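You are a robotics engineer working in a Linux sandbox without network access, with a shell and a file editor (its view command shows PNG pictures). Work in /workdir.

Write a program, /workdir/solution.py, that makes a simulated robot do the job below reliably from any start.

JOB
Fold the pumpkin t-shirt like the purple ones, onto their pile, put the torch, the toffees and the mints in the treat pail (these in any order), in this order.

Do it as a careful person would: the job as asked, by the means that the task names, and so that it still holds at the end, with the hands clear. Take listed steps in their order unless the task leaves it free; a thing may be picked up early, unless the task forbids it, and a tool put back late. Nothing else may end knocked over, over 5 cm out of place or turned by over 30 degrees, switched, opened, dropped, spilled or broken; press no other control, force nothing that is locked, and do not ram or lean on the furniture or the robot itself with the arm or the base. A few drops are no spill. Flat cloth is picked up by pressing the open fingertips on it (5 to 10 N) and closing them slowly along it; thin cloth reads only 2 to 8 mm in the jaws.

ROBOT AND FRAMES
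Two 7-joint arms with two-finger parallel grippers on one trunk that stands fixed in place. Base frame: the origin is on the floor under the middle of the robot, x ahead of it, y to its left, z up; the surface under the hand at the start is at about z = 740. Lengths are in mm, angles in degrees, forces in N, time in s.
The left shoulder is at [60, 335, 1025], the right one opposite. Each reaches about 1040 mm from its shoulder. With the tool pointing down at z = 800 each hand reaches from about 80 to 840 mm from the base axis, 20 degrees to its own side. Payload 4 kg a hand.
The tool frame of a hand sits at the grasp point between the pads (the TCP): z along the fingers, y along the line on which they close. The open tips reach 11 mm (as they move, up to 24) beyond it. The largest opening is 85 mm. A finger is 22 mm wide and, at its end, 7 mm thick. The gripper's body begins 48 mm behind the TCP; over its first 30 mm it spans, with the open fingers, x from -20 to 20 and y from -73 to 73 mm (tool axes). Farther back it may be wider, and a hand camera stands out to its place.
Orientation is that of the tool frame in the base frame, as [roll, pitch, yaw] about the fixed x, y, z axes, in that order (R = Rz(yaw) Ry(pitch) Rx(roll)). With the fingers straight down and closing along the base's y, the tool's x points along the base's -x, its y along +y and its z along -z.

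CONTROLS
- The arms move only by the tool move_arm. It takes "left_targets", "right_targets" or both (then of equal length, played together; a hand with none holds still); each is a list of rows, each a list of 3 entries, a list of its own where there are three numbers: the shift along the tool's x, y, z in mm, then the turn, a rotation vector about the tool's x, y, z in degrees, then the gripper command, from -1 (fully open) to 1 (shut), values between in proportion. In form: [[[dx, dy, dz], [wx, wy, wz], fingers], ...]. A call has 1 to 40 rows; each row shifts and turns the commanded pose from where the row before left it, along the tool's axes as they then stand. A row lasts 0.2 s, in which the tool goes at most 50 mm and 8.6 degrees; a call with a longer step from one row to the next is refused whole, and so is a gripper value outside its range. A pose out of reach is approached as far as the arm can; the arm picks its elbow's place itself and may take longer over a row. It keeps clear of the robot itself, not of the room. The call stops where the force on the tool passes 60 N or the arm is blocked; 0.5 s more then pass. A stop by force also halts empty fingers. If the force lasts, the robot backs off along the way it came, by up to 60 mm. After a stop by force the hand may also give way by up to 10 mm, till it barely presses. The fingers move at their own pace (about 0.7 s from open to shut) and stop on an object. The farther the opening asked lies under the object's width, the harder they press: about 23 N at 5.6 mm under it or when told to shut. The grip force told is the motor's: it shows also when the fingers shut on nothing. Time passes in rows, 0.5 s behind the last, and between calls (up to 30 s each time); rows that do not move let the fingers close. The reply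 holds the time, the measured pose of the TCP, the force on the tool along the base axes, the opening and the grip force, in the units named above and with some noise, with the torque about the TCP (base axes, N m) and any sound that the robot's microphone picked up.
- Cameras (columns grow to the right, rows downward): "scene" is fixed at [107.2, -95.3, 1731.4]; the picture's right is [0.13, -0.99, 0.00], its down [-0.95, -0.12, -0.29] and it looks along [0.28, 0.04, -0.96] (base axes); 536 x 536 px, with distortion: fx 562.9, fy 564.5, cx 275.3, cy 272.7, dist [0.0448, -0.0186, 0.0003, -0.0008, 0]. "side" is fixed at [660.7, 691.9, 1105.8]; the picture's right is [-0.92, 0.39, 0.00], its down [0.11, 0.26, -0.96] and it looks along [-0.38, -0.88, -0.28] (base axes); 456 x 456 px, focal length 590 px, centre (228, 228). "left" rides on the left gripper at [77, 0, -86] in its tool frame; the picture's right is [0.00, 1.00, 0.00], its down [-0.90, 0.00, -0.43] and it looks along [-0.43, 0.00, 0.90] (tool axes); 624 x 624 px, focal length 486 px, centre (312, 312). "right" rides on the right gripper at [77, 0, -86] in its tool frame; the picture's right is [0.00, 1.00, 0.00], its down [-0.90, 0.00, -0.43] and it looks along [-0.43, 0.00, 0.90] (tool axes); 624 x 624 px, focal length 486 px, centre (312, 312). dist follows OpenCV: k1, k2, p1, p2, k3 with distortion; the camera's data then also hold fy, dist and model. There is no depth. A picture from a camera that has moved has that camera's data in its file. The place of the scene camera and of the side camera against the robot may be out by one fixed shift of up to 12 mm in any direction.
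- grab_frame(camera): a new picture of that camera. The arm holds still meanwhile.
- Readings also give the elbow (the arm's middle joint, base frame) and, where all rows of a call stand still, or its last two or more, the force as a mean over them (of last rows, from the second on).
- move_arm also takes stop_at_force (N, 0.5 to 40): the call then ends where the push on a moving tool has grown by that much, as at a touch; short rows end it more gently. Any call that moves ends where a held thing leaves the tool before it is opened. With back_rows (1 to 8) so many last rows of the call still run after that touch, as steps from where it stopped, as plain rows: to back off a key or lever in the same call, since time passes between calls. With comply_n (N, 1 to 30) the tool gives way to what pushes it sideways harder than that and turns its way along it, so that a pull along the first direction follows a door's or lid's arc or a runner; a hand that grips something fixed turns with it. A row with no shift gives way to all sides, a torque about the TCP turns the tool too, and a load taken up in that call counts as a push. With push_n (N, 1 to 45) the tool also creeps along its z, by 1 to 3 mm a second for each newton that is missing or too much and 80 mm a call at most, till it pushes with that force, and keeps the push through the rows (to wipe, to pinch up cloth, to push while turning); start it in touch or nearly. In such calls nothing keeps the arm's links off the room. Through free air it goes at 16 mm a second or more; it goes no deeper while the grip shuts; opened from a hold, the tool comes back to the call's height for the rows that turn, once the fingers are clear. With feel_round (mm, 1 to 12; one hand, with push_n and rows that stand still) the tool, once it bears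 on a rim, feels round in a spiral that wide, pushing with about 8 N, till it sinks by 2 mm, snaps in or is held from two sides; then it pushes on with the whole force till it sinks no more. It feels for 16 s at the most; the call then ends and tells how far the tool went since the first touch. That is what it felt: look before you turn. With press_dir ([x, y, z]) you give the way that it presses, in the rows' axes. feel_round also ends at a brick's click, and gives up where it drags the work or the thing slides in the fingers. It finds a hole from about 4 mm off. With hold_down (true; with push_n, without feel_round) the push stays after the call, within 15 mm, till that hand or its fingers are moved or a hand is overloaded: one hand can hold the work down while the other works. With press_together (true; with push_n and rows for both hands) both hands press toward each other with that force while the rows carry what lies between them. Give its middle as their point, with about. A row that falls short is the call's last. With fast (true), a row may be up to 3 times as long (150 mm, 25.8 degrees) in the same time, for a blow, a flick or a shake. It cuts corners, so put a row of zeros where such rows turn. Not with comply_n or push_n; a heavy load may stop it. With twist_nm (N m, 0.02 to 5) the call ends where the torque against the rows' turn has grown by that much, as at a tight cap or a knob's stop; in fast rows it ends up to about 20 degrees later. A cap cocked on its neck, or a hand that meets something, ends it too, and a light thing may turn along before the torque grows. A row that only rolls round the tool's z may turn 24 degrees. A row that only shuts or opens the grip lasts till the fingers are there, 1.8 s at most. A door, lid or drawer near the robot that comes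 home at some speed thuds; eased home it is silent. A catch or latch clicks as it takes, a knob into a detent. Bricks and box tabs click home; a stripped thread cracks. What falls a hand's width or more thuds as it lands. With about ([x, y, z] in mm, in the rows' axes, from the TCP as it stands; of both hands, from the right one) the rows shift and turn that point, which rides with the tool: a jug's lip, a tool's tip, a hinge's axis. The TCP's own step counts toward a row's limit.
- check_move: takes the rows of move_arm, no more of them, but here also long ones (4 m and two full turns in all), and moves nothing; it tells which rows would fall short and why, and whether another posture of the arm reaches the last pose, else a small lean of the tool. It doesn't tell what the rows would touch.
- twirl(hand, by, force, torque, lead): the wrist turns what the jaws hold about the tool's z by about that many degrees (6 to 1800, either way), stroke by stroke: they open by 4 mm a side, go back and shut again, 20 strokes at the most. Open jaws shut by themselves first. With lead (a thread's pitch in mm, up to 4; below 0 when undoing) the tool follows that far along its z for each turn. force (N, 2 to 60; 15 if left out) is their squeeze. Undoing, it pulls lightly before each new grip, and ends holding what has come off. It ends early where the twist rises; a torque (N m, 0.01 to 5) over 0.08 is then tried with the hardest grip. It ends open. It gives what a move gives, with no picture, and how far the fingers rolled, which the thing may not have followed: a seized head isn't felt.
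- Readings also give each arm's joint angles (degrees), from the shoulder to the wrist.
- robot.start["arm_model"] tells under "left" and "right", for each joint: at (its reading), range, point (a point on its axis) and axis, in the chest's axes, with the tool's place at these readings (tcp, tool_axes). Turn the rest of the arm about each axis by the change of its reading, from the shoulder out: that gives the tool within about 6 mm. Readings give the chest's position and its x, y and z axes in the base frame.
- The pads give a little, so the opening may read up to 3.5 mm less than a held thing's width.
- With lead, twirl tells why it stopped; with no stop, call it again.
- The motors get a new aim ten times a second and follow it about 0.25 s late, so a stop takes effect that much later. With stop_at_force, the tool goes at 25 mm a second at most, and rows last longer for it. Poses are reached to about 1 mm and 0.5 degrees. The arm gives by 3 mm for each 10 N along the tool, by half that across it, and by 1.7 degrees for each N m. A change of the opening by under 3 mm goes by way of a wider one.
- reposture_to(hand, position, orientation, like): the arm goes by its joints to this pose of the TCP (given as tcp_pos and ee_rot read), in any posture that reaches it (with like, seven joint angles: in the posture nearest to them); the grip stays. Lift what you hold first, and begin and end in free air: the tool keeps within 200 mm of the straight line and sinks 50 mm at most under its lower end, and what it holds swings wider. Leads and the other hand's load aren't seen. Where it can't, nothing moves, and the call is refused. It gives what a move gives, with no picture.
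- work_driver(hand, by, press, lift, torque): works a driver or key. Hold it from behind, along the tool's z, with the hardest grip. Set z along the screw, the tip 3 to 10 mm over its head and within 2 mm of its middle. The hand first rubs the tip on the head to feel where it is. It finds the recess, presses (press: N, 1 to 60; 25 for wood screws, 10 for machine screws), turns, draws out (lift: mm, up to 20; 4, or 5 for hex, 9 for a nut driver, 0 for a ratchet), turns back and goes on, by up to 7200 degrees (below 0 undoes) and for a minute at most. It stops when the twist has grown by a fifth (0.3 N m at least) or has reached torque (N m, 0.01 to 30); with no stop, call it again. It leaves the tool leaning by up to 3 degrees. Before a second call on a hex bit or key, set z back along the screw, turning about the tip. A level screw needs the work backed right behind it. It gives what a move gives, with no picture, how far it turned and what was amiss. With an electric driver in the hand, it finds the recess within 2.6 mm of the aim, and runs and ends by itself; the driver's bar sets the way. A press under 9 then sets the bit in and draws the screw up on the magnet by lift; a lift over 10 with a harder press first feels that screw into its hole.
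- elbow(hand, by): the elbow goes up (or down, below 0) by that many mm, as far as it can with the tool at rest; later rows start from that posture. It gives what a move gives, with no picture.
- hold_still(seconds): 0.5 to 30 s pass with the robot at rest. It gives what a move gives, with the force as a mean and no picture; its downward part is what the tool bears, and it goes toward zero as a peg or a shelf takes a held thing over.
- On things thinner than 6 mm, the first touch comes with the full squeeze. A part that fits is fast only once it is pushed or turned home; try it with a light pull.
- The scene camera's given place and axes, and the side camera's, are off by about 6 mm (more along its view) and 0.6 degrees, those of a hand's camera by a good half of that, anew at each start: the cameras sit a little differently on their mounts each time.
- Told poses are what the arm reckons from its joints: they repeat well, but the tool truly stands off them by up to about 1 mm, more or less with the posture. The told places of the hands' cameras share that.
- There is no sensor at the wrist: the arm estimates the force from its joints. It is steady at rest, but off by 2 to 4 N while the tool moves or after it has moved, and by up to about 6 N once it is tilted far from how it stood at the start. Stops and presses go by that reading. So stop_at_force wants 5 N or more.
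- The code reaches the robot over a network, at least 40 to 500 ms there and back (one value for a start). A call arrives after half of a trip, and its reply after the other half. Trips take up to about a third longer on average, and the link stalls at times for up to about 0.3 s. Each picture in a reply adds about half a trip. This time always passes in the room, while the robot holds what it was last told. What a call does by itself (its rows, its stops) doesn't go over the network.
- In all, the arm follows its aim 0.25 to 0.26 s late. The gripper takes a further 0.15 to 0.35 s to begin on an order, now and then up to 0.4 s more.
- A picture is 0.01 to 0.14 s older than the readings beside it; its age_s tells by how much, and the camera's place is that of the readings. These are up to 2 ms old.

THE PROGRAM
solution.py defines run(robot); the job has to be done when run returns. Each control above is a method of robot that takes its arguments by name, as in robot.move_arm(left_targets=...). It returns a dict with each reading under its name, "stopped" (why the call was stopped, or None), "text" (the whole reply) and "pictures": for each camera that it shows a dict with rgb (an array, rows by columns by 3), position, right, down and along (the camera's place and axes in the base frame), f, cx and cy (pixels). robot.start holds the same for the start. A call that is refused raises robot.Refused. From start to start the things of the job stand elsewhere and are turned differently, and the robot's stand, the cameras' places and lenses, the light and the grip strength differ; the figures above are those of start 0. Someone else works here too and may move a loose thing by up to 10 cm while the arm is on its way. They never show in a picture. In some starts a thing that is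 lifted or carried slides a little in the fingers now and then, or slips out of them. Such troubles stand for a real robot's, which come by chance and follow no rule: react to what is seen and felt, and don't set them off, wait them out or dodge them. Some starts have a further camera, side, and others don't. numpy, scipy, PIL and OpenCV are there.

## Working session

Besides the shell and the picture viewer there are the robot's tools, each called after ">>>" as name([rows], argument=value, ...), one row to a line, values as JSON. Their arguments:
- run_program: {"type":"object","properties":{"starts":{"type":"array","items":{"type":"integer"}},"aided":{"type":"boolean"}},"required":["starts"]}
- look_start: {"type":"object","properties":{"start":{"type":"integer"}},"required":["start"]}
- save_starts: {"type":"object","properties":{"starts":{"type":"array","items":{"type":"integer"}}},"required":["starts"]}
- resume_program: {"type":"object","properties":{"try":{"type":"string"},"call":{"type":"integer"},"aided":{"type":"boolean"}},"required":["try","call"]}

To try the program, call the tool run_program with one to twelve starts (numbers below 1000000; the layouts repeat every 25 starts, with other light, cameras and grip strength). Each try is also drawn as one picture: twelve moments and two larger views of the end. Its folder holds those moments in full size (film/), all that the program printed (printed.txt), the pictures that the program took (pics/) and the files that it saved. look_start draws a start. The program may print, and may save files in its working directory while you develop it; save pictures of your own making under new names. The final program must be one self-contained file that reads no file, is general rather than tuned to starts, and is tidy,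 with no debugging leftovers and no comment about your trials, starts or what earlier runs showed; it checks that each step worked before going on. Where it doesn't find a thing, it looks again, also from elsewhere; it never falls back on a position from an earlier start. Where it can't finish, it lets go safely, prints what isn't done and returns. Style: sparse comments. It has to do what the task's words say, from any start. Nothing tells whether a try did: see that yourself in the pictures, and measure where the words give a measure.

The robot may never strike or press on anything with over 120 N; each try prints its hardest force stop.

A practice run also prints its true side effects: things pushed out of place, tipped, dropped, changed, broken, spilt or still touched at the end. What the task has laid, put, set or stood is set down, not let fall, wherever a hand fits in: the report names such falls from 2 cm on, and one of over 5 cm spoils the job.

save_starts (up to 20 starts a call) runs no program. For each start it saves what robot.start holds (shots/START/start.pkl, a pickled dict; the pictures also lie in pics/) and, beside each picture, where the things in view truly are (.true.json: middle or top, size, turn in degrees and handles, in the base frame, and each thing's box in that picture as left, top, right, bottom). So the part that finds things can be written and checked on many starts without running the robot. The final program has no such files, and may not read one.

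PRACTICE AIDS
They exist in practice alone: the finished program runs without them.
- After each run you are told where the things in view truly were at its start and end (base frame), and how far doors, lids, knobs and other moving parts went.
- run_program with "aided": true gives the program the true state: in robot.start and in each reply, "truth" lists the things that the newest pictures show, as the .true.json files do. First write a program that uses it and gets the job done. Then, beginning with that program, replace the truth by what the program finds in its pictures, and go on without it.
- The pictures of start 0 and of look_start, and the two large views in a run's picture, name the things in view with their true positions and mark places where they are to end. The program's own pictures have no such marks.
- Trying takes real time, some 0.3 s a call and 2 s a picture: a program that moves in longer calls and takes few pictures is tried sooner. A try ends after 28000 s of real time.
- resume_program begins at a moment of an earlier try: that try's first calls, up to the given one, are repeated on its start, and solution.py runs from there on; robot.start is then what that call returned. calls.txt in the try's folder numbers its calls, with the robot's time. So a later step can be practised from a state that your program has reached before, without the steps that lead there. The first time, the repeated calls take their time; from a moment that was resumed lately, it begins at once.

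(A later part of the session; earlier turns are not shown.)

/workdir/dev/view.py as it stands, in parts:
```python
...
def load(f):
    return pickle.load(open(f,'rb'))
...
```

>>> run_program(starts=[825,826,827,828,829,830,831,832], aided=true)

```text
start 825: the program crashed; ended at 87 s after 55 calls; force stops 0; side effects: treat toffee on the floor; picture: runs/016_start825/film.png
truly, at the start (base frame, mm): pumpkin t-shirt middle [573.0, -347.0, 775.0], its own corners (two of the hem, then the upper outer ends) [[528.0, -357.0, 743.0], [570.0, -359.0, 741.0], [626.0, -414.0, 741.0], [544.0, -247.0, 741.0]], the middle of its top edge [625.0, -327.0, 746.0], 21% lying open; torch middle [402.0, 203.0, 782.0], turned 5.0 degrees; treat pail top [551.0, -10.0, 744.0], turned 165.0 degrees; toffees middle [498.0, 201.0, 755.0], turned -78.0 degrees; mints middle [336.0, 12.0, 752.0], turned 129.0 degrees; treat pail middle [551.0, -10.0, 790.0], turned 165.0 degrees
truly, at the end (base frame, mm): pumpkin t-shirt middle [573.0, -347.0, 775.0], its own corners (two of the hem, then the upper outer ends) [[528.0, -357.0, 743.0], [570.0, -359.0, 741.0], [626.0, -414.0, 741.0], [544.0, -247.0, 741.0]], the middle of its top edge [625.0, -327.0, 746.0], 21% lying open; torch middle [402.0, 203.0, 782.0], turned 5.0 degrees; treat pail top [551.0, -10.0, 744.0], turned 165.0 degrees; toffees middle [360.0, 1737.0, 24.0], turned 1.0 degrees; mints middle [336.0, 12.0, 752.0], turned 129.0 degrees; folded t-shirt middle [505.0, -684.0, 771.0], turned -89.0 degrees; folded t-shirt middle [515.0, -680.0, 750.0], turned -91.0 degrees
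Traceback (most recent call last):
  File "solution.py", line 873, in run
    room.make_room(area[1])
    ~~~~~~~~~~~~~~^^^^^^^^^
  File "solution.py", line 724, in make_room
    self.shift_treat(name, goal)
    ~~~~~~~~~~~~~~~~^^^^^^^^^^^^
  File "solution.py", line 627, in shift_treat
    start = self.locate(name).place
            ~~~~~~~~~~~^^^^^^
  File "solution.py", line 538, in locate
    raise Failed(f"the {name} cannot be found")
<run_path>.Failed: the toffees cannot be found

start 826: the program crashed; ended at 298 s after 182 calls; force stops 0; side effects: treat pail is still touched; treat toffee is still touched; picture: runs/016_start826/film.png
truly, at the start (base frame, mm): pumpkin t-shirt middle [569.0, -141.0, 775.0], its own corners (two of the hem, then the upper outer ends) [[525.0, -155.0, 743.0], [566.0, -154.0, 741.0], [628.0, -203.0, 741.0], [530.0, -44.0, 741.0]], the middle of its top edge [618.0, -117.0, 747.0], 21% lying open; torch middle [417.0, 285.0, 782.0], turned -63.0 degrees; treat pail top [701.0, 123.0, 744.0], turned -81.0 degrees; toffees middle [424.0, -3.0, 755.0], turned 31.0 degrees; mints middle [440.0, 135.0, 752.0], turned 91.0 degrees; treat pail middle [701.0, 123.0, 790.0], turned -81.0 degrees
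truly, at the end (base frame, mm): pumpkin t-shirt middle [569.0, -141.0, 775.0], its own corners (two of the hem, then the upper outer ends) [[525.0, -155.0, 743.0], [566.0, -154.0, 741.0], [628.0, -203.0, 741.0], [530.0, -44.0, 741.0]], the middle of its top edge [618.0, -117.0, 747.0], 21% lying open; torch middle [541.0, 411.0, 782.0], turned -70.0 degrees; toffees middle [164.0, 431.0, 1043.0], turned 34.0 degrees; mints middle [434.0, 392.0, 752.0], turned 84.0 degrees; treat pail middle [129.0, 434.0, 1073.0], turned -136.0 degrees; folded t-shirt middle [555.0, -584.0, 771.0], turned -89.0 degrees
Traceback (most recent call last):
  File "solution.py", line 879, in run
    room.put_in_pail(name)
    ~~~~~~~~~~~~~~~~^^^^^^
  File "solution.py", line 786, in put_in_pail
    if self.in_pail(name, hand):
       ~~~~~~~~~~~~^^^^^^^^^^^^
  File "solution.py", line 733, in in_pail
    pail = self.locate("pail", hand)
  File "solution.py", line 529, in locate
    self.body.travel({eye: look_pose(eye, place, height + higher, view + turn)})
    ~~~~~~~~~~~~~~~~^^^^^^^^^^^^^^^^^^^^^^^^^^^^^^^^^^^^^^^^^^^^^^^^^^^^^^^^^^^^
  File "solution.py", line 246, in travel
    raise Failed(f"the {hand} hand does not get to {np.round(p.tip)}")
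<run_path>.Failed: the left hand does not get to [130. 370. 988.]

start 827: the program crashed; ended at 40 s after 25 calls; force stops 0; side effects: none; picture: runs/016_start827/film.png
truly, at the start (base frame, mm): pumpkin t-shirt middle [625.0, -214.0, 775.0], its own corners (two of the hem, then the upper outer ends) [[586.0, -237.0, 743.0], [626.0, -227.0, 741.0], [696.0, -262.0, 741.0], [567.0, -128.0, 741.0]], the middle of its top edge [669.0, -180.0, 746.0], 21% lying open; torch middle [572.0, 39.0, 782.0], turned 42.0 degrees; treat pail top [716.0, 56.0, 744.0], turned -118.0 degrees; toffees middle [543.0, 297.0, 755.0], turned -171.0 degrees; mints middle [639.0, 216.0, 752.0], turned -67.0 degrees; treat pail middle [716.0, 56.0, 790.0], turned -118.0 degrees
truly, at the end (base frame, mm): pumpkin t-shirt middle [625.0, -214.0, 775.0], its own corners (two of the hem, then the upper outer ends) [[586.0, -237.0, 743.0], [626.0, -227.0, 741.0], [696.0, -262.0, 741.0], [567.0, -128.0, 741.0]], the middle of its top edge [669.0, -180.0, 746.0], 21% lying open; torch middle [572.0, 39.0, 782.0], turned 42.0 degrees; treat pail top [716.0, 56.0, 744.0], turned -118.0 degrees; toffees middle [543.0, 297.0, 755.0], turned -171.0 degrees; mints middle [639.0, 216.0, 752.0], turned -67.0 degrees; treat pail middle [716.0, 56.0, 790.0], turned -118.0 degrees
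Traceback (most recent call last):
  File "solution.py", line 873, in run
    room.make_room(area[1])
    ~~~~~~~~~~~~~~^^^^^^^^^
  File "solution.py", line 724, in make_room
    self.shift_treat(name, goal)
    ~~~~~~~~~~~~~~~~^^^^^^^^^^^^
  File "solution.py", line 641, in shift_treat
    raise Failed(f"the {name} cannot be moved aside")
<run_path>.Failed: the toffees cannot be moved aside

start 828: the program crashed; ended at 193 s after 114 calls; force stops 0; side effects: treat pail is still touched; picture: runs/016_start828/film.png
truly, at the start (base frame, mm): pumpkin t-shirt middle [605.0, 165.0, 775.0], its own corners (two of the hem, then the upper outer ends) [[561.0, 153.0, 743.0], [602.0, 152.0, 741.0], [661.0, 100.0, 741.0], [571.0, 264.0, 741.0]], the middle of its top edge [656.0, 187.0, 746.0], 21% lying open; torch middle [495.0, 284.0, 782.0], turned 105.0 degrees; treat pail top [700.0, 426.0, 744.0], turned -107.0 degrees; toffees middle [436.0, 688.0, 755.0], turned 118.0 degrees; mints middle [516.0, 381.0, 752.0], turned -92.0 degrees; treat pail middle [700.0, 426.0, 790.0], turned -107.0 degrees; folded t-shirt middle [555.0, -235.0, 771.0], turned -89.0 degrees
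truly, at the end (base frame, mm): pumpkin t-shirt middle [605.0, 165.0, 775.0], its own corners (two of the hem, then the upper outer ends) [[561.0, 153.0, 743.0], [602.0, 152.0, 741.0], [661.0, 100.0, 741.0], [571.0, 264.0, 741.0]], the middle of its top edge [656.0, 187.0, 746.0], 21% lying open; torch middle [405.0, 505.0, 782.0], turned 108.0 degrees; treat pail top [418.0, 641.0, 1149.0], turned 179.0 degrees; toffees middle [388.0, 619.0, 1158.0], turned 76.0 degrees; mints middle [509.0, 518.0, 752.0], turned -98.0 degrees; treat pail middle [407.0, 641.0, 1194.0], turned 179.0 degrees
Traceback (most recent call last):
  File "solution.py", line 879, in run
    room.put_in_pail(name)
    ~~~~~~~~~~~~~~~~^^^^^^
  File "solution.py", line 786, in put_in_pail
    if self.in_pail(name, hand):
       ~~~~~~~~~~~~^^^^^^^^^^^^
  File "solution.py", line 733, in in_pail
    pail = self.locate("pail", hand)
  File "solution.py", line 538, in locate
    raise Failed(f"the {name} cannot be found")
<run_path>.Failed: the pail cannot be found

start 829: the program crashed; ended at 40 s after 25 calls; force stops 0; side effects: none; picture: runs/016_start829/film.png
truly, at the start (base frame, mm): pumpkin t-shirt middle [671.0, -103.0, 775.0], its own corners (two of the hem, then the upper outer ends) [[625.0, -109.0, 743.0], [666.0, -116.0, 741.0], [717.0, -175.0, 741.0], [650.0, -1.0, 741.0]], the middle of its top edge [724.0, -89.0, 746.0], 20% lying open; torch middle [504.0, 169.0, 782.0], turned -8.0 degrees; treat pail top [663.0, 135.0, 744.0], turned 25.0 degrees; toffees middle [606.0, 313.0, 755.0], turned 124.0 degrees; mints middle [464.0, 253.0, 752.0], turned 56.0 degrees
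truly, at the end (base frame, mm): pumpkin t-shirt middle [671.0, -103.0, 775.0], its own corners (two of the hem, then the upper outer ends) [[625.0, -109.0, 743.0], [666.0, -116.0, 741.0], [717.0, -175.0, 741.0], [650.0, -1.0, 741.0]], the middle of its top edge [724.0, -89.0, 746.0], 20% lying open; torch middle [504.0, 169.0, 782.0], turned -8.0 degrees; treat pail top [663.0, 135.0, 744.0], turned 25.0 degrees; toffees middle [606.0, 313.0, 755.0], turned 124.0 degrees; mints middle [464.0, 253.0, 752.0], turned 56.0 degrees; treat pail middle [663.0, 135.0, 790.0], turned 25.0 degrees
Traceback (most recent call last):
  File "solution.py", line 873, in run
    room.make_room(area[1])
    ~~~~~~~~~~~~~~^^^^^^^^^
  File "solution.py", line 724, in make_room
    self.shift_treat(name, goal)
    ~~~~~~~~~~~~~~~~^^^^^^^^^^^^
  File "solution.py", line 641, in shift_treat
    raise Failed(f"the {name} cannot be moved aside")
<run_path>.Failed: the toffees cannot be moved aside

start 830: the program crashed; ended at 371 s after 186 calls; force stops 0; side effects: none; picture: runs/016_start830/film.png
truly, at the start (base frame, mm): pumpkin t-shirt middle [728.0, -419.0, 775.0], its own corners (two of the hem, then the upper outer ends) [[684.0, -433.0, 743.0], [725.0, -432.0, 741.0], [786.0, -481.0, 741.0], [689.0, -322.0, 741.0]], the middle of its top edge [777.0, -395.0, 746.0], 21% lying open; torch middle [489.0, -287.0, 782.0], turned -123.0 degrees; treat pail top [694.0, -152.0, 744.0], turned -92.0 degrees; toffees middle [541.0, 82.0, 755.0], turned -176.0 degrees; mints middle [504.0, -146.0, 752.0], turned 150.0 degrees
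truly, at the end (base frame, mm): pumpkin t-shirt middle [728.0, -419.0, 775.0], its own corners (two of the hem, then the upper outer ends) [[684.0, -433.0, 743.0], [725.0, -432.0, 741.0], [786.0, -481.0, 741.0], [689.0, -322.0, 741.0]], the middle of its top edge [777.0, -395.0, 746.0], 21% lying open; torch middle [462.0, 238.0, 782.0], turned -121.0 degrees; treat pail top [690.0, -147.0, 744.0], turned -98.0 degrees; toffees middle [696.0, -116.0, 759.0], turned -168.0 degrees; mints middle [558.0, -61.0, 752.0], turned -137.0 degrees; treat pail middle [690.0, -147.0, 790.0], turned -98.0 degrees
Traceback (most recent call last):
  File "solution.py", line 879, in run
    room.put_in_pail(name)
    ~~~~~~~~~~~~~~~~^^^^^^
  File "solution.py", line 789, in put_in_pail
    raise Failed(f"the {name} did not get into the pail")
<run_path>.Failed: the mints did not get into the pail

start 831: the program crashed; ended at 276 s after 125 calls; force stops 0; side effects: none; picture: runs/016_start831/film.png
truly, at the start (base frame, mm): pumpkin t-shirt middle [561.0, 68.0, 775.0], its own corners (two of the hem, then the upper outer ends) [[521.0, 46.0, 743.0], [561.0, 55.0, 741.0], [630.0, 18.0, 741.0], [505.0, 156.0, 741.0]], the middle of its top edge [605.0, 101.0, 747.0], 21% lying open; torch middle [564.0, 581.0, 782.0], turned 26.0 degrees; treat pail top [722.0, 448.0, 744.0], turned -107.0 degrees; toffees middle [520.0, 297.0, 755.0], turned -96.0 degrees; mints middle [473.0, 512.0, 752.0], turned -8.0 degrees; treat pail middle [722.0, 448.0, 790.0], turned -107.0 degrees
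truly, at the end (base frame, mm): pumpkin t-shirt middle [561.0, 68.0, 775.0], its own corners (two of the hem, then the upper outer ends) [[521.0, 46.0, 743.0], [561.0, 55.0, 741.0], [630.0, 18.0, 741.0], [505.0, 156.0, 741.0]], the middle of its top edge [605.0, 101.0, 747.0], 21% lying open; torch middle [564.0, 580.0, 782.0], turned 26.0 degrees; treat pail top [720.0, 449.0, 744.0], turned -105.0 degrees; toffees middle [728.0, 476.0, 759.0], turned -47.0 degrees; mints middle [566.0, 499.0, 752.0], turned -7.0 degrees; treat pail middle [720.0, 449.0, 790.0], turned -105.0 degrees
Traceback (most recent call last):
  File "solution.py", line 879, in run
    room.put_in_pail(name)
    ~~~~~~~~~~~~~~~~^^^^^^
  File "solution.py", line 789, in put_in_pail
    raise Failed(f"the {name} did not get into the pail")
<run_path>.Failed: the mints did not get into the pail

start 832: the program crashed; ended at 45 s after 27 calls; force stops 0; side effects: none; picture: runs/016_start832/film.png
truly, at the start (base frame, mm): pumpkin t-shirt middle [547.0, -256.0, 775.0], its own corners (two of the hem, then the upper outer ends) [[503.0, -244.0, 743.0], [538.0, -265.0, 741.0], [563.0, -340.0, 741.0], [566.0, -153.0, 741.0]], the middle of its top edge [602.0, -262.0, 746.0], 20% lying open; torch middle [328.0, 178.0, 782.0], turned 152.0 degrees; treat pail top [628.0, 197.0, 744.0], turned -98.0 degrees; toffees middle [431.0, 145.0, 755.0], turned 169.0 degrees; mints middle [520.0, 10.0, 752.0], turned 24.0 degrees; treat pail middle [628.0, 197.0, 790.0], turned -98.0 degrees
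truly, at the end (base frame, mm): pumpkin t-shirt middle [547.0, -256.0, 775.0], its own corners (two of the hem, then the upper outer ends) [[503.0, -244.0, 743.0], [538.0, -265.0, 741.0], [563.0, -340.0, 741.0], [566.0, -153.0, 741.0]], the middle of its top edge [602.0, -262.0, 746.0], 20% lying open; torch middle [328.0, 178.0, 782.0], turned 152.0 degrees; treat pail top [628.0, 197.0, 744.0], turned -98.0 degrees; toffees middle [431.0, 145.0, 755.0], turned 169.0 degrees; mints middle [520.0, 10.0, 752.0], turned 24.0 degrees; treat pail middle [628.0, 197.0, 790.0], turned -98.0 degrees; folded t-shirt middle [505.0, -585.0, 771.0], turned -89.0 degrees; folded t-shirt middle [515.0, -581.0, 750.0], turned -91.0 degrees
Traceback (most recent call last):
  File "solution.py", line 873, in run
    room.make_room(area[1])
    ~~~~~~~~~~~~~~^^^^^^^^^
  File "solution.py", line 724, in make_room
    self.shift_treat(name, goal)
    ~~~~~~~~~~~~~~~~^^^^^^^^^^^^
  File "solution.py", line 641, in shift_treat
    raise Failed(f"the {name} cannot be moved aside")
<run_path>.Failed: the toffees cannot be moved aside
```

```bash
cd /workdir/runs; cut -c1-230 016_start825/log.txt; echo; cut -c1-230 016_start827/log.txt | tail -22
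```

```text
#1 [3.6 4s] settle<survey l:[497,429,1167] y-90 l[8,-32] F[0.5,0.4,0.8] g85.2 j[-65,36,-68,59,1,100,94] 
#2 [6.7 6s] settle<survey r:[497,-429,1167] y90 l[8,32] F[0.6,3.4,2.4] g85.2 j[-65,36,-68,58,1,100,94] 
#3 [7.5 8s] travel<survey l:[497,429,1167] y-90 l[8,-32] F[0.1,1.2,-0.4] g85.2 j[-65,36,-68,58,1,100,94] r:[498,-430,1168] y90 l[8,31] F[0.9,2.6,1.8] g85.2 j[-65,36,-67,58,1,100,94] 
#4 pic 1 left survey
#5 pic 2 right survey
#6 [11.6 16s] travel<survey l:[447,640,1167] y-0 l[28,0] F[-0.9,-0.1,-0.9] g85.2 j[-89,15,-48,75,-9,74,45] r:[446,-640,1167] y0 l[28,0] F[1.0,3.5,0.7] g85.2 j[-89,15,-47,75,-9,74,45] 
#7 pic 3 left survey
#8 pic 4 right survey
#9 pic 5 scene survey
{'toffees': (array([497.1, 199.3]), np.int64(2)), 'mints': (array([347.2,   0.1]), np.int64(2)), 'torch': (array([404.9, 206.6]), np.int64(2)), 'pail': (array([551.4, -12.3]), np.int64(2)), 'pile': (array([ 503.4, -682.9]), np.int
area [345.  -5.] {'toffees': array([420., 421.]), 'mints': array([705. , 324.9]), 'torch': array([735., 417.]), 'pail': array([555., 367.])}
#10 [16.7 28s] travel<locate<shift_treat l:[431,221,908] y-18 l[24,-8] F[-0.1,0.3,-0.6] g85.2 j[-103,-16,-101,132,-53,28,59] 
#11 pic 6 left locate<shift_treat<make_room
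   find toffees [498.2 200.4] 0 0 2
#12 [22.6 37s] settle<travel<still_there<take l:[499,200,911] y-17 l[0,0] F[-0.2,-1.1,1.3] g85.2 j[-14,35,-48,92,28,66,-24] 
#13 [24.1 40s] travel<still_there<take l:[497,200,909] y-17 l[0,0] F[0.2,0.6,0.6] g85.2 j[-14,35,-49,93,28,65,-25] 
#14 pic 7 left still_there<take<shift_treat
   find toffees [498.7 201.1] -6 0 2
#15 [26.1 44s] take<shift_treat<make_room l:[497,200,773] y-17 l[0,0] F[0.1,1.1,-0.6] g76.3 j[-9,46,-40,102,39,46,-33] 
#16 [27.9 46s] take<shift_treat<make_room l:[497,200,743] y-17 l[0,0] F[1.2,0.6,1.0] g76.3 j[-7,49,-36,103,41,42,-35] 
#17 [30.0 50s] take<shift_treat<make_room l:[498,200,750] y-17 l[0,0] F[0.6,-0.2,-0.2] g47.2 j[-7,48,-37,103,41,43,-35] 
#18 [33.1 56s] bring<shift_treat<make_room SHORT l:[417,422,771] y-17 l[0,0] F[1.6,-0.1,-0.6] g0.0 j[-43,39,-40,119,41,37,-9] !! stopped in row 12 (left hand): the held thing left the tool; the commanded pose is now the measured o
#19 [35.7 60s] let_go<bring<shift_treat l:[418,422,801] y-17 l[0,0] F[1.1,0.7,0.3] g84.8 j[-46,36,-44,117,37,41,-5] 
#20 [37.0 62s] rise<let_go<bring l:[418,421,910] y-17 l[0,0] F[0.5,-0.2,-0.4] g85.2 j[-55,26,-55,109,24,58,6] 
#21 [38.7 66s] travel<locate<shift_treat l:[433,220,908] y-17 l[24,-8] F[0.0,0.2,-2.0] g84.8 j[-31,10,-52,132,27,18,-25] 
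#22 pic 8 left locate<shift_treat<make_room
#23 [39.9 69s] rise<locate<shift_treat l:[432,220,910] y-17 l[24,-8] F[0.3,0.1,-1.6] g85.2 j[-33,10,-53,132,26,19,-24] 
#24 [40.6 71s] travel<locate<shift_treat l:[432,220,908] y-17 l[24,-8] F[0.7,0.2,-1.7] g84.8 j[-32,10,-52,132,27,18,-25] 
#25 pic 9 left locate<shift_treat<make_room
#26 [41.8 74s] rise<locate<shift_treat l:[432,221,910] y-17 l[24,-8] F[0.6,1.0,-1.7] g85.2 j[-33,10,-53,132,26,19,-24] 
#27 [44.0 77s] travel<locate<shift_treat l:[425,151,1027] y33 l[22,14] F[-0.9,-0.3,-1.1] g84.8 j[8,13,-46,102,37,72,-99] 
#28 pic 10 left locate<shift_treat<make_room
#29 [54.8 89s] settle<survey<locate<shift_treat l:[497,430,1167] y-90 l[8,-32] F[1.5,-0.4,-0.6] g85.2 j[-65,36,-68,59,1,100,94] 
#30 [58.0 94s] settle<survey<locate<shift_treat r:[498,-429,1168] y90 l[8,32] F[2.0,-0.1,1.2] g85.2 j[-65,36,-68,58,1,100,93] 
#31 [58.7 95s] travel<survey<locate l:[498,428,1167] y-90 l[8,-32] F[1.8,-0.3,-0.7] g84.8 j[-65,36,-68,59,1,100,93] r:[497,-429,1166] y90 l[8,32] F[1.6,0.2,1.6] g85.2 j[-65,36,-69,59,1,99,94] 
#32 pic 11 left survey<locate<shift_treat
#33 pic 12 right survey<locate<shift_treat
#34 [62.6 102s] travel<survey<locate l:[446,639,1167] y-0 l[28,0] F[-0.6,-1.1,0.1] g85.2 j[-88,14,-46,75,-10,74,46] r:[445,-640,1167] y-0 l[29,0] F[1.0,2.8,0.6] g85.2 j[-89,14,-46,76,-10,74,46] 
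#35 pic 13 left survey<locate<shift_treat
#36 pic 14 right survey<locate<shift_treat
#37 pic 15 scene survey<locate<shift_treat
#38 [66.4 111s] settle<survey<locate<shift_treat l:[498,429,1167] y-90 l[8,-32] F[-0.3,-0.7,-1.0] g85.2 j[-65,35,-66,58,0,100,94] 
#39 [69.6 114s] settle<survey<locate<shift_treat r:[497,-429,1166] y90 l[8,32] F[1.6,-0.7,0.1] g85.2 j[-65,36,-68,59,1,99,94] 
#40 [70.4 116s] travel<survey<locate l:[498,429,1167] y-90 l[8,-31] F[0.9,0.7,-0.1] g84.8 j[-64,35,-66,58,0,100,94] r:[498,-430,1168] y90 l[8,32] F[1.5,-0.9,0.5] g85.2 j[-64,36,-68,58,1,100,93] 
#41 pic 16 left survey<locate<shift_treat
#42 pic 17 right survey<locate<shift_treat
#43 [74.4 123s] travel<survey<locate l:[446,641,1167] y0 l[29,0] F[-0.4,0.5,-1.2] g85.2 j[-88,14,-46,76,-10,74,46] r:[446,-640,1168] y-0 l[28,0] F[1.2,3.3,0.0] g85.2 j[-89,15,-48,75,-9,74,45] 
#44 pic 18 left survey<locate<shift_treat
#45 pic 19 right survey<locate<shift_treat
#46 pic 20 scene survey<locate<shift_treat
#47 [78.2 131s] settle<survey<locate<shift_treat l:[498,429,1167] y-90 l[8,-31] F[1.7,-0.1,-0.6] g84.8 j[-65,36,-68,58,1,100,94] 
#48 [81.4 134s] settle<survey<locate<shift_treat r:[498,-429,1167] y90 l[8,31] F[0.9,0.1,0.5] g85.2 j[-65,35,-68,59,1,99,94] 
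#49 [82.2 136s] travel<survey<locate l:[498,429,1167] y-90 l[8,-32] F[1.1,0.2,-0.7] g84.8 j[-65,36,-67,58,1,100,94] r:[498,-429,1167] y90 l[8,32] F[0.6,0.4,0.4] g85.2 j[-65,36,-67,58,0,100,94] 
#50 pic 21 left survey<locate<shift_treat
#51 pic 22 right survey<locate<shift_treat
#52 [86.1 144s] travel<survey<locate l:[445,640,1166] y0 l[28,0] F[0.1,0.5,-0.4] g84.8 j[-88,14,-46,75,-10,74,46] r:[446,-641,1166] y-0 l[28,0] F[0.8,3.2,2.1] g85.2 j[-89,15,-47,75,-9,74,45] 
#53 pic 23 left survey<locate<shift_treat
#54 pic 24 right survey<locate<shift_treat
#55 pic 25 scene survey<locate<shift_treat

{'toffees': (array([545.3, 296.4]), np.int64(2)), 'mints': (array([641. , 215.3]), np.int64(2)), 'torch': (array([570.5,  42.1]), np.int64(2)), 'pail': (array([723.5,  50.2]), np.int64(2)), 'pile': (array([ 654.2, -633.5]), np.int
area [445.  -5.] {'toffees': array([480., 361.]), 'mints': array([570. , 414.9]), 'torch': array([465., 447.]), 'pail': array([720., 367.])}
#10 [20.4 30s] travel<locate<shift_treat l:[475,302,907] y-4 l[25,-2] F[0.0,0.4,1.8] g85.2 j[-21,10,-28,129,17,18,-15] 
#11 pic 6 left locate<shift_treat<make_room
   find toffees [543.6 298. ] -3 0 2
#12 [23.4 35s] travel<still_there<take l:[543,298,910] y-4 l[0,0] F[-1.0,2.4,-0.6] g85.2 j[-9,31,-20,88,11,63,-9] 
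#13 pic 7 left still_there<take<shift_treat
#14 [26.4 40s] travel<locate<shift_treat l:[474,302,908] y-4 l[25,-2] F[0.8,2.1,-1.2] g85.2 j[-15,9,-20,129,11,17,-10] 
#15 pic 8 left locate<shift_treat<make_room
   find toffees [544.  297.8] -2 0 2
#16 [29.1 45s] travel<still_there<take l:[544,297,910] y-4 l[0,0] F[-1.6,0.9,0.0] g85.2 j[-9,31,-19,88,11,63,-8] 
#17 pic 9 left still_there<take<shift_treat
#18 [31.4 49s] travel<locate<shift_treat l:[475,303,907] y-4 l[25,-2] F[0.3,0.5,0.8] g85.2 j[-14,9,-20,129,11,17,-10] 
#19 pic 10 left locate<shift_treat<make_room
   find toffees [543.5 297.6] -1 0 2
#20 [33.9 54s] travel<still_there<take l:[543,296,910] y-5 l[0,0] F[-0.6,2.1,1.1] g85.2 j[-9,31,-20,88,12,63,-9] 
#21 pic 11 left still_there<take<shift_treat
#22 [35.9 57s] travel<locate<shift_treat l:[474,303,907] y-5 l[26,-2] F[0.7,0.7,0.7] g85.2 j[-16,9,-21,129,12,17,-10] 
#23 pic 12 left locate<shift_treat<make_room
   find toffees [543.5 298.2] -2 0 2
#24 [39.2 62s] travel<still_there<take l:[543,297,910] y-4 l[0,0] F[1.1,2.4,0.7] g85.2 j[-9,31,-20,88,11,63,-9] 
#25 pic 13 left still_there<take<shift_treat
```

View /workdir/runs/016_start825/film.png

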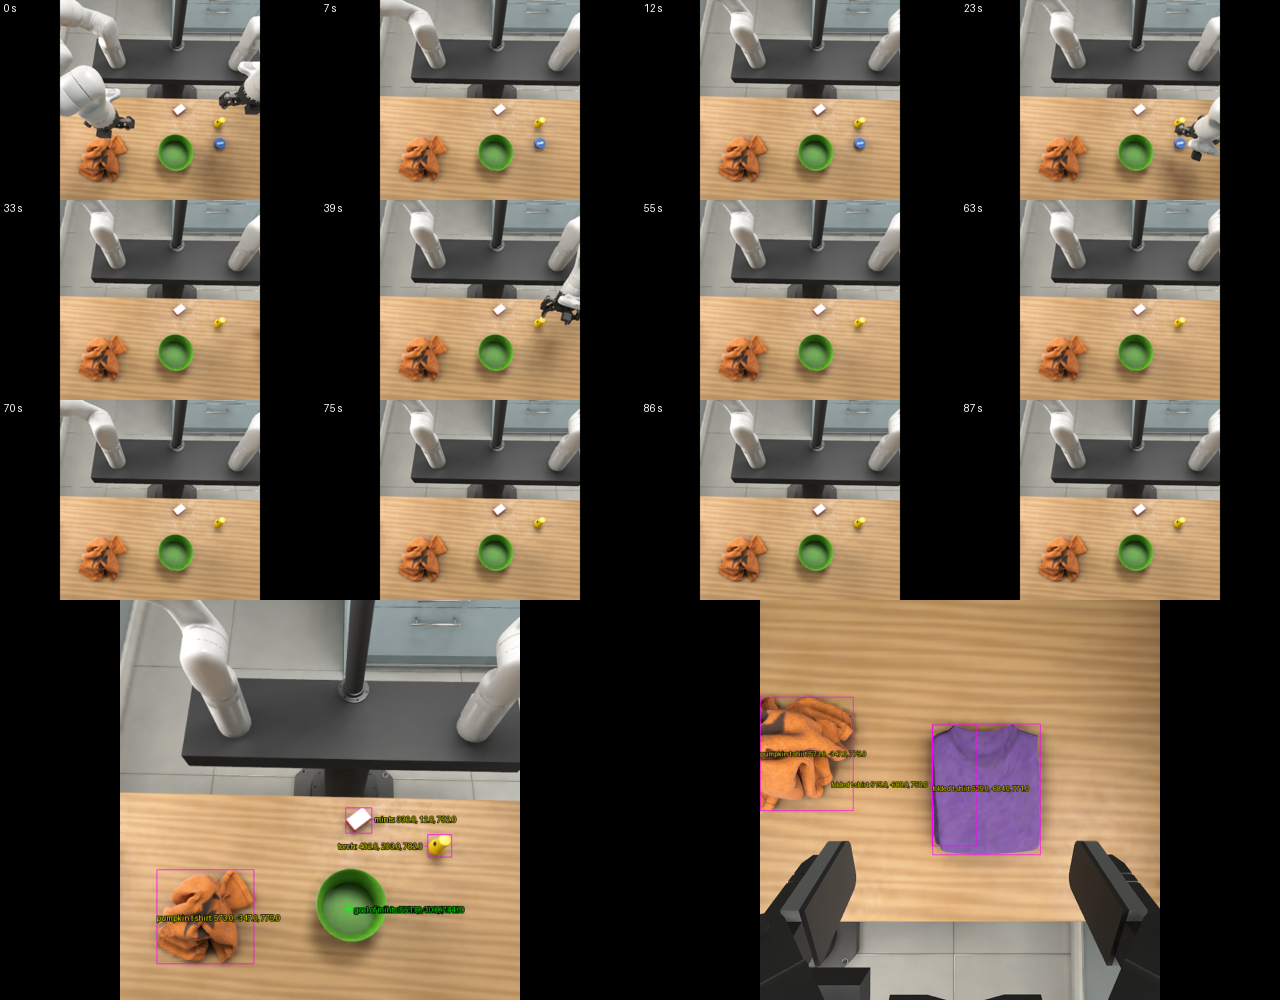

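```bash
cd /workdir/runs; for k in 826 828; do echo == $k; grep -v "travel<\|settle<\| pic \|rise<" 016_start$k/log.txt | cut -c1-250 | tail -32; done
```

```text
== 826
   find pail [722.7 153.3] 6 0 0
#133 [220.6 357s] bring<put_in_pail l:[499,322,766] y-1 l[16,0] F[-0.9,1.8,-0.9] g47.2 j[-12,35,-18,124,58,11,-55] 
#134 [222.1 360s] set_down<put_in_pail SHORT l:[500,323,754] y-1 l[16,0] F[-0.3,1.9,0.5] g47.2 j[-8,36,-12,125,60,8,-58] !! stopped in row 1 (left hand): the force on the tool changed by as much as was asked; the commanded pose now lies on the row's 
#135 [224.7 362s] let_go<set_down<put_in_pail l:[492,323,783] y-1 l[16,0] F[-0.2,0.9,-1.2] g76.0 j[-16,32,-22,125,55,14,-52] 
   find pail [705.2 128.7] -4 0 2
   find toffees [499.9 321.7] 3 0 2
   find toffees [499.2 321.8] -1 0 2
#143 [234.8 381s] take<put_in_pail l:[502,322,775] y-2 l[16,0] F[0.0,1.2,0.3] g76.0 j[-16,34,-22,123,56,15,-53] 
#144 [236.7 384s] take<put_in_pail l:[503,322,745] y-2 l[16,0] F[0.0,1.0,0.5] g76.0 j[-6,37,-10,124,62,6,-60] 
#145 [238.3 387s] take<put_in_pail l:[501,322,752] y-2 l[16,0] F[0.0,1.5,-0.4] g0.0 j[-8,36,-12,124,61,8,-59] 
#146 [241.0 391s] let_go<take<put_in_pail l:[493,323,781] y-2 l[16,0] F[0.0,-0.1,-0.5] g76.0 j[-15,32,-22,125,56,14,-53] 
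   find toffees [463.3 250.6] 2 0 2
   find toffees [463.6 251.3] -2 0 2
   find toffees [462.3 251.7] -2 0 2
#155 [250.9 412s] take<put_in_pail l:[467,252,775] y3 l[16,1] F[-0.3,1.6,-0.6] g76.0 j[5,31,-12,128,63,13,-79] 
#156 [252.8 415s] take<put_in_pail l:[466,252,745] y3 l[16,1] F[0.1,0.2,-0.6] g76.0 j[20,35,7,130,72,0,-89] 
#157 [254.9 419s] take<put_in_pail l:[465,252,752] y3 l[16,1] F[-0.6,0.6,-1.6] g47.6 j[14,34,0,129,74,5,-91] 
#158 [257.2 423s] bring<put_in_pail l:[552,218,890] y3 l[16,1] F[0.3,1.3,-1.3] g47.6 j[-10,30,-38,104,37,43,-50] 
#159 [259.2 426s] bring<pail_below<put_in_pail l:[730,150,917] y42 l[12,11] F[-0.8,-1.0,-0.7] g47.6 j[15,55,-22,44,33,79,-74] 
   find pail [721.5 148.3] -3 0 0
#161 [260.7 432s] bring<pail_below<put_in_pail l:[729,150,1037] y42 l[16,9] F[0.6,-0.4,-1.2] g47.6 j[16,49,-24,34,34,89,-70] 
   find pail [706.5 130.9] 2 0 2
#163 [263.2 440s] bring<put_in_pail l:[731,153,800] y42 l[12,11] F[0.2,-0.2,-0.7] g47.6 j[14,60,-20,54,36,65,-80] 
#164 [265.6 446s] set_down<put_in_pail l:[730,152,756] y42 l[12,11] F[0.5,0.4,1.1] g47.6 j[14,64,-21,56,38,61,-83] 
#165 [267.8 450s] let_go<set_down<put_in_pail l:[724,147,782] y42 l[12,11] F[0.3,-0.5,-2.7] g54.3 j[14,61,-21,56,38,63,-82] 
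   find pail [565.5 184.8] 0 0 0
   find pail [423.2 235.8] 0 0 0
   find pail [327.1 160.6] 0 0 0
   find pail [214.3 241.1] 0 0 0
   find pail [203.3 406.5] 0 0 0
  REFUSED reposture_to it found no way there; nothing moved
  REFUSED reposture_to it found no way there; nothing moved
== 828
#42 [83.1 125s] let_go<shift_pail<make_room l:[723,486,842] y14 l[-2,5] F[2.0,-1.7,0.6] g40.0 j[-15,63,-17,36,21,83,-10] 
   find pail [709.2 555.2] 2 0 2
   find pail [709.7 555. ] 1 0 2
   find pail [709.  555.5] -1 0 2
#52 [96.0 144s] shift_pail l:[727,483,856] y13 l[-2,5] F[2.1,-1.4,1.1] g40.3 j[-14,64,-17,32,20,86,-8] 
#53 [98.4 147s] shift_pail l:[726,484,811] y13 l[-2,5] F[1.4,-0.6,1.4] g40.3 j[-15,65,-16,37,20,80,-9] 
#54 [100.8 150s] shift_pail l:[726,484,812] y13 l[-2,6] F[1.7,-1.4,3.5] g3.7 j[-14,65,-16,37,21,80,-10] 
#55 [103.5 154s] shift_pail l:[717,354,814] y13 l[-2,6] F[2.0,-0.5,0.8] g3.7 j[-5,61,-17,46,21,77,-22] 
#56 [106.1 158s] let_go<shift_pail l:[718,351,842] y13 l[-2,5] F[1.8,-0.2,0.3] g40.0 j[-5,60,-17,43,20,81,-21] 
   find pail [706.6 421.7] 1 0 2
   find toffees [437.1 688.6] -1 0 2
   find toffees [436.4 687.7] 1 0 2
#64 [115.0 171s] take<put_in_pail l:[439,690,775] y43 l[11,11] F[2.6,-1.1,-0.1] g75.8 j[-49,38,-8,108,14,19,-12] 
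#65 [116.8 173s] take<put_in_pail l:[438,689,744] y43 l[11,11] F[2.5,-2.0,2.1] g75.8 j[-48,42,-6,109,14,14,-12] 
#66 [118.5 177s] take<put_in_pail l:[437,688,751] y43 l[11,11] F[1.2,-0.2,-0.3] g0.0 j[-48,41,-6,109,14,15,-12] 
#67 [121.1 179s] let_go<take<put_in_pail l:[430,683,780] y43 l[11,11] F[0.8,-0.1,0.4] g75.8 j[-49,37,-7,110,14,18,-12] 
   find toffees [499.9 739.8] -1 0 2
   find toffees [498.7 739.3] -2 0 2
   find toffees [498.  738.3] -1 0 2
#76 [130.1 193s] take<put_in_pail l:[499,741,775] y43 l[12,11] F[1.5,-1.7,1.4] g74.7 j[-47,45,-7,92,10,28,-8] 
#77 [131.9 195s] take<put_in_pail l:[499,740,745] y43 l[12,11] F[1.9,-0.8,2.6] g75.8 j[-47,48,-6,93,10,24,-8] 
#78 [134.1 197s] take<put_in_pail l:[498,739,751] y43 l[12,11] F[1.4,-2.1,-1.4] g47.7 j[-47,47,-6,93,10,24,-8] 
#79 [137.3 201s] bring<put_in_pail l:[603,602,890] y43 l[12,11] F[1.5,-1.4,1.3] g47.7 j[-25,36,-1,84,8,46,-24] 
#80 [139.9 205s] bring<pail_below<put_in_pail l:[719,452,917] y67 l[6,15] F[1.5,-2.2,-1.9] g47.7 j[0,49,10,53,7,71,-64] 
   find pail [715.3 443.6] -8 0 0
#82 [142.3 210s] bring<pail_below<put_in_pail l:[720,451,1037] y67 l[6,15] F[1.2,-0.9,1.1] g47.7 j[-1,49,10,31,6,93,-60] 
   find pail [706.9 423.7] 2 0 2
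#84 [144.7 215s] bring<put_in_pail l:[720,452,800] y67 l[6,15] F[0.4,-1.4,0.6] g47.7 j[0,55,10,62,8,56,-67] 
#85 [147.0 218s] set_down<put_in_pail l:[718,453,755] y67 l[6,14] F[1.5,-0.5,1.3] g47.7 j[1,59,10,64,7,51,-68] 
#86 [148.9 220s] let_go<set_down<put_in_pail l:[714,445,782] y67 l[6,15] F[1.1,-2.1,-0.6] g55.1 j[2,56,10,64,7,53,-68] 
   find pail [562.3 386.7] 0 0 0
   find pail [415.7 375.8] 0 0 0
```

```bash
cd /workdir; cat dev/sheet.py dev/mont.py; python3 - <<'EOF'
import pickle,cv2,numpy as np,glob
fs=['runs/016_start827/v007_left.pkl','runs/016_start829/v007_left.pkl','runs/016_start832/v007_left.pkl','runs/016_start825/v007_left.pkl']
ims=[cv2.resize(pickle.load(open(f,'rb'))['pic']['rgb'],(400,400)) for f in fs]
cv2.imwrite('viz/m.png',np.hstack(ims)[...,::-1])
EOF
```

```text
import sys; sys.path.insert(0,'/workdir/dev')
from view import *
run=sys.argv[1]; size=int(sys.argv[2]); cols=int(sys.argv[3]); sel=sys.argv[4] if len(sys.argv)>4 else ':'; half=int(sys.argv[5]) if len(sys.argv)>5 else 270
ims=[];lab=[]
for r in sorted(glob.glob(f'/workdir/runs/{run}*'),key=lambda r:int(r.split('start')[-1])):
    fs=sorted(glob.glob(r+'/v*pkl'))
    if ',' in sel: fs=[fs[i] if -len(fs)<=i<len(fs) else None for i in eval(sel)]
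    else: fs=eval('fs['+sel+']')
    for f in fs:
        if f is None: ims.append(np.zeros((9,9,3),np.uint8)); lab.append(''); continue
        d=load(f); lab.append(r.split('start')[-1]+' '+os.path.basename(f)[1:3]); t=truth(d)
        if ('right' in f or 'left' in f) and t and half:
            c=np.array(t['corners']).mean(0)
            ims.append(oview(d,c[0],c[1],half,size=size,grid=0 if size<450 else 50,z=742 if t['centre'][2]<775 else 795))
        else: ims.append(d['pic']['rgb'][...,::-1])
cv2.imwrite('/workdir/viz/m.png',mont(ims,cols,size,lab))
import cv2, numpy as np
def mont(ims, cols, size=None, labels=None):
    out=[]
    for i,im in enumerate(ims):
        if isinstance(im,str): im=cv2.imread(im)
        if im is None: im=np.zeros((10,10,3),np.uint8)
        if im.ndim==2: im=cv2.cvtColor(im,cv2.COLOR_GRAY2BGR)
        if size: im=cv2.resize(im,size if isinstance(size,tuple) else (size,size),interpolation=cv2.INTER_AREA)
        im=im.copy()
        if labels: cv2.putText(im,str(labels[i]),(4,16),cv2.FONT_HERSHEY_SIMPLEX,0.55,(0,0,0),3); cv2.putText(im,str(labels[i]),(4,16),cv2.FONT_HERSHEY_SIMPLEX,0.55,(255,255,255),1)
        out.append(im)
    while len(out)%cols: out.append(np.zeros_like(out[0]))
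    return np.vstack([np.hstack(out[i:i+cols]) for i in range(0,len(out),cols)])
```

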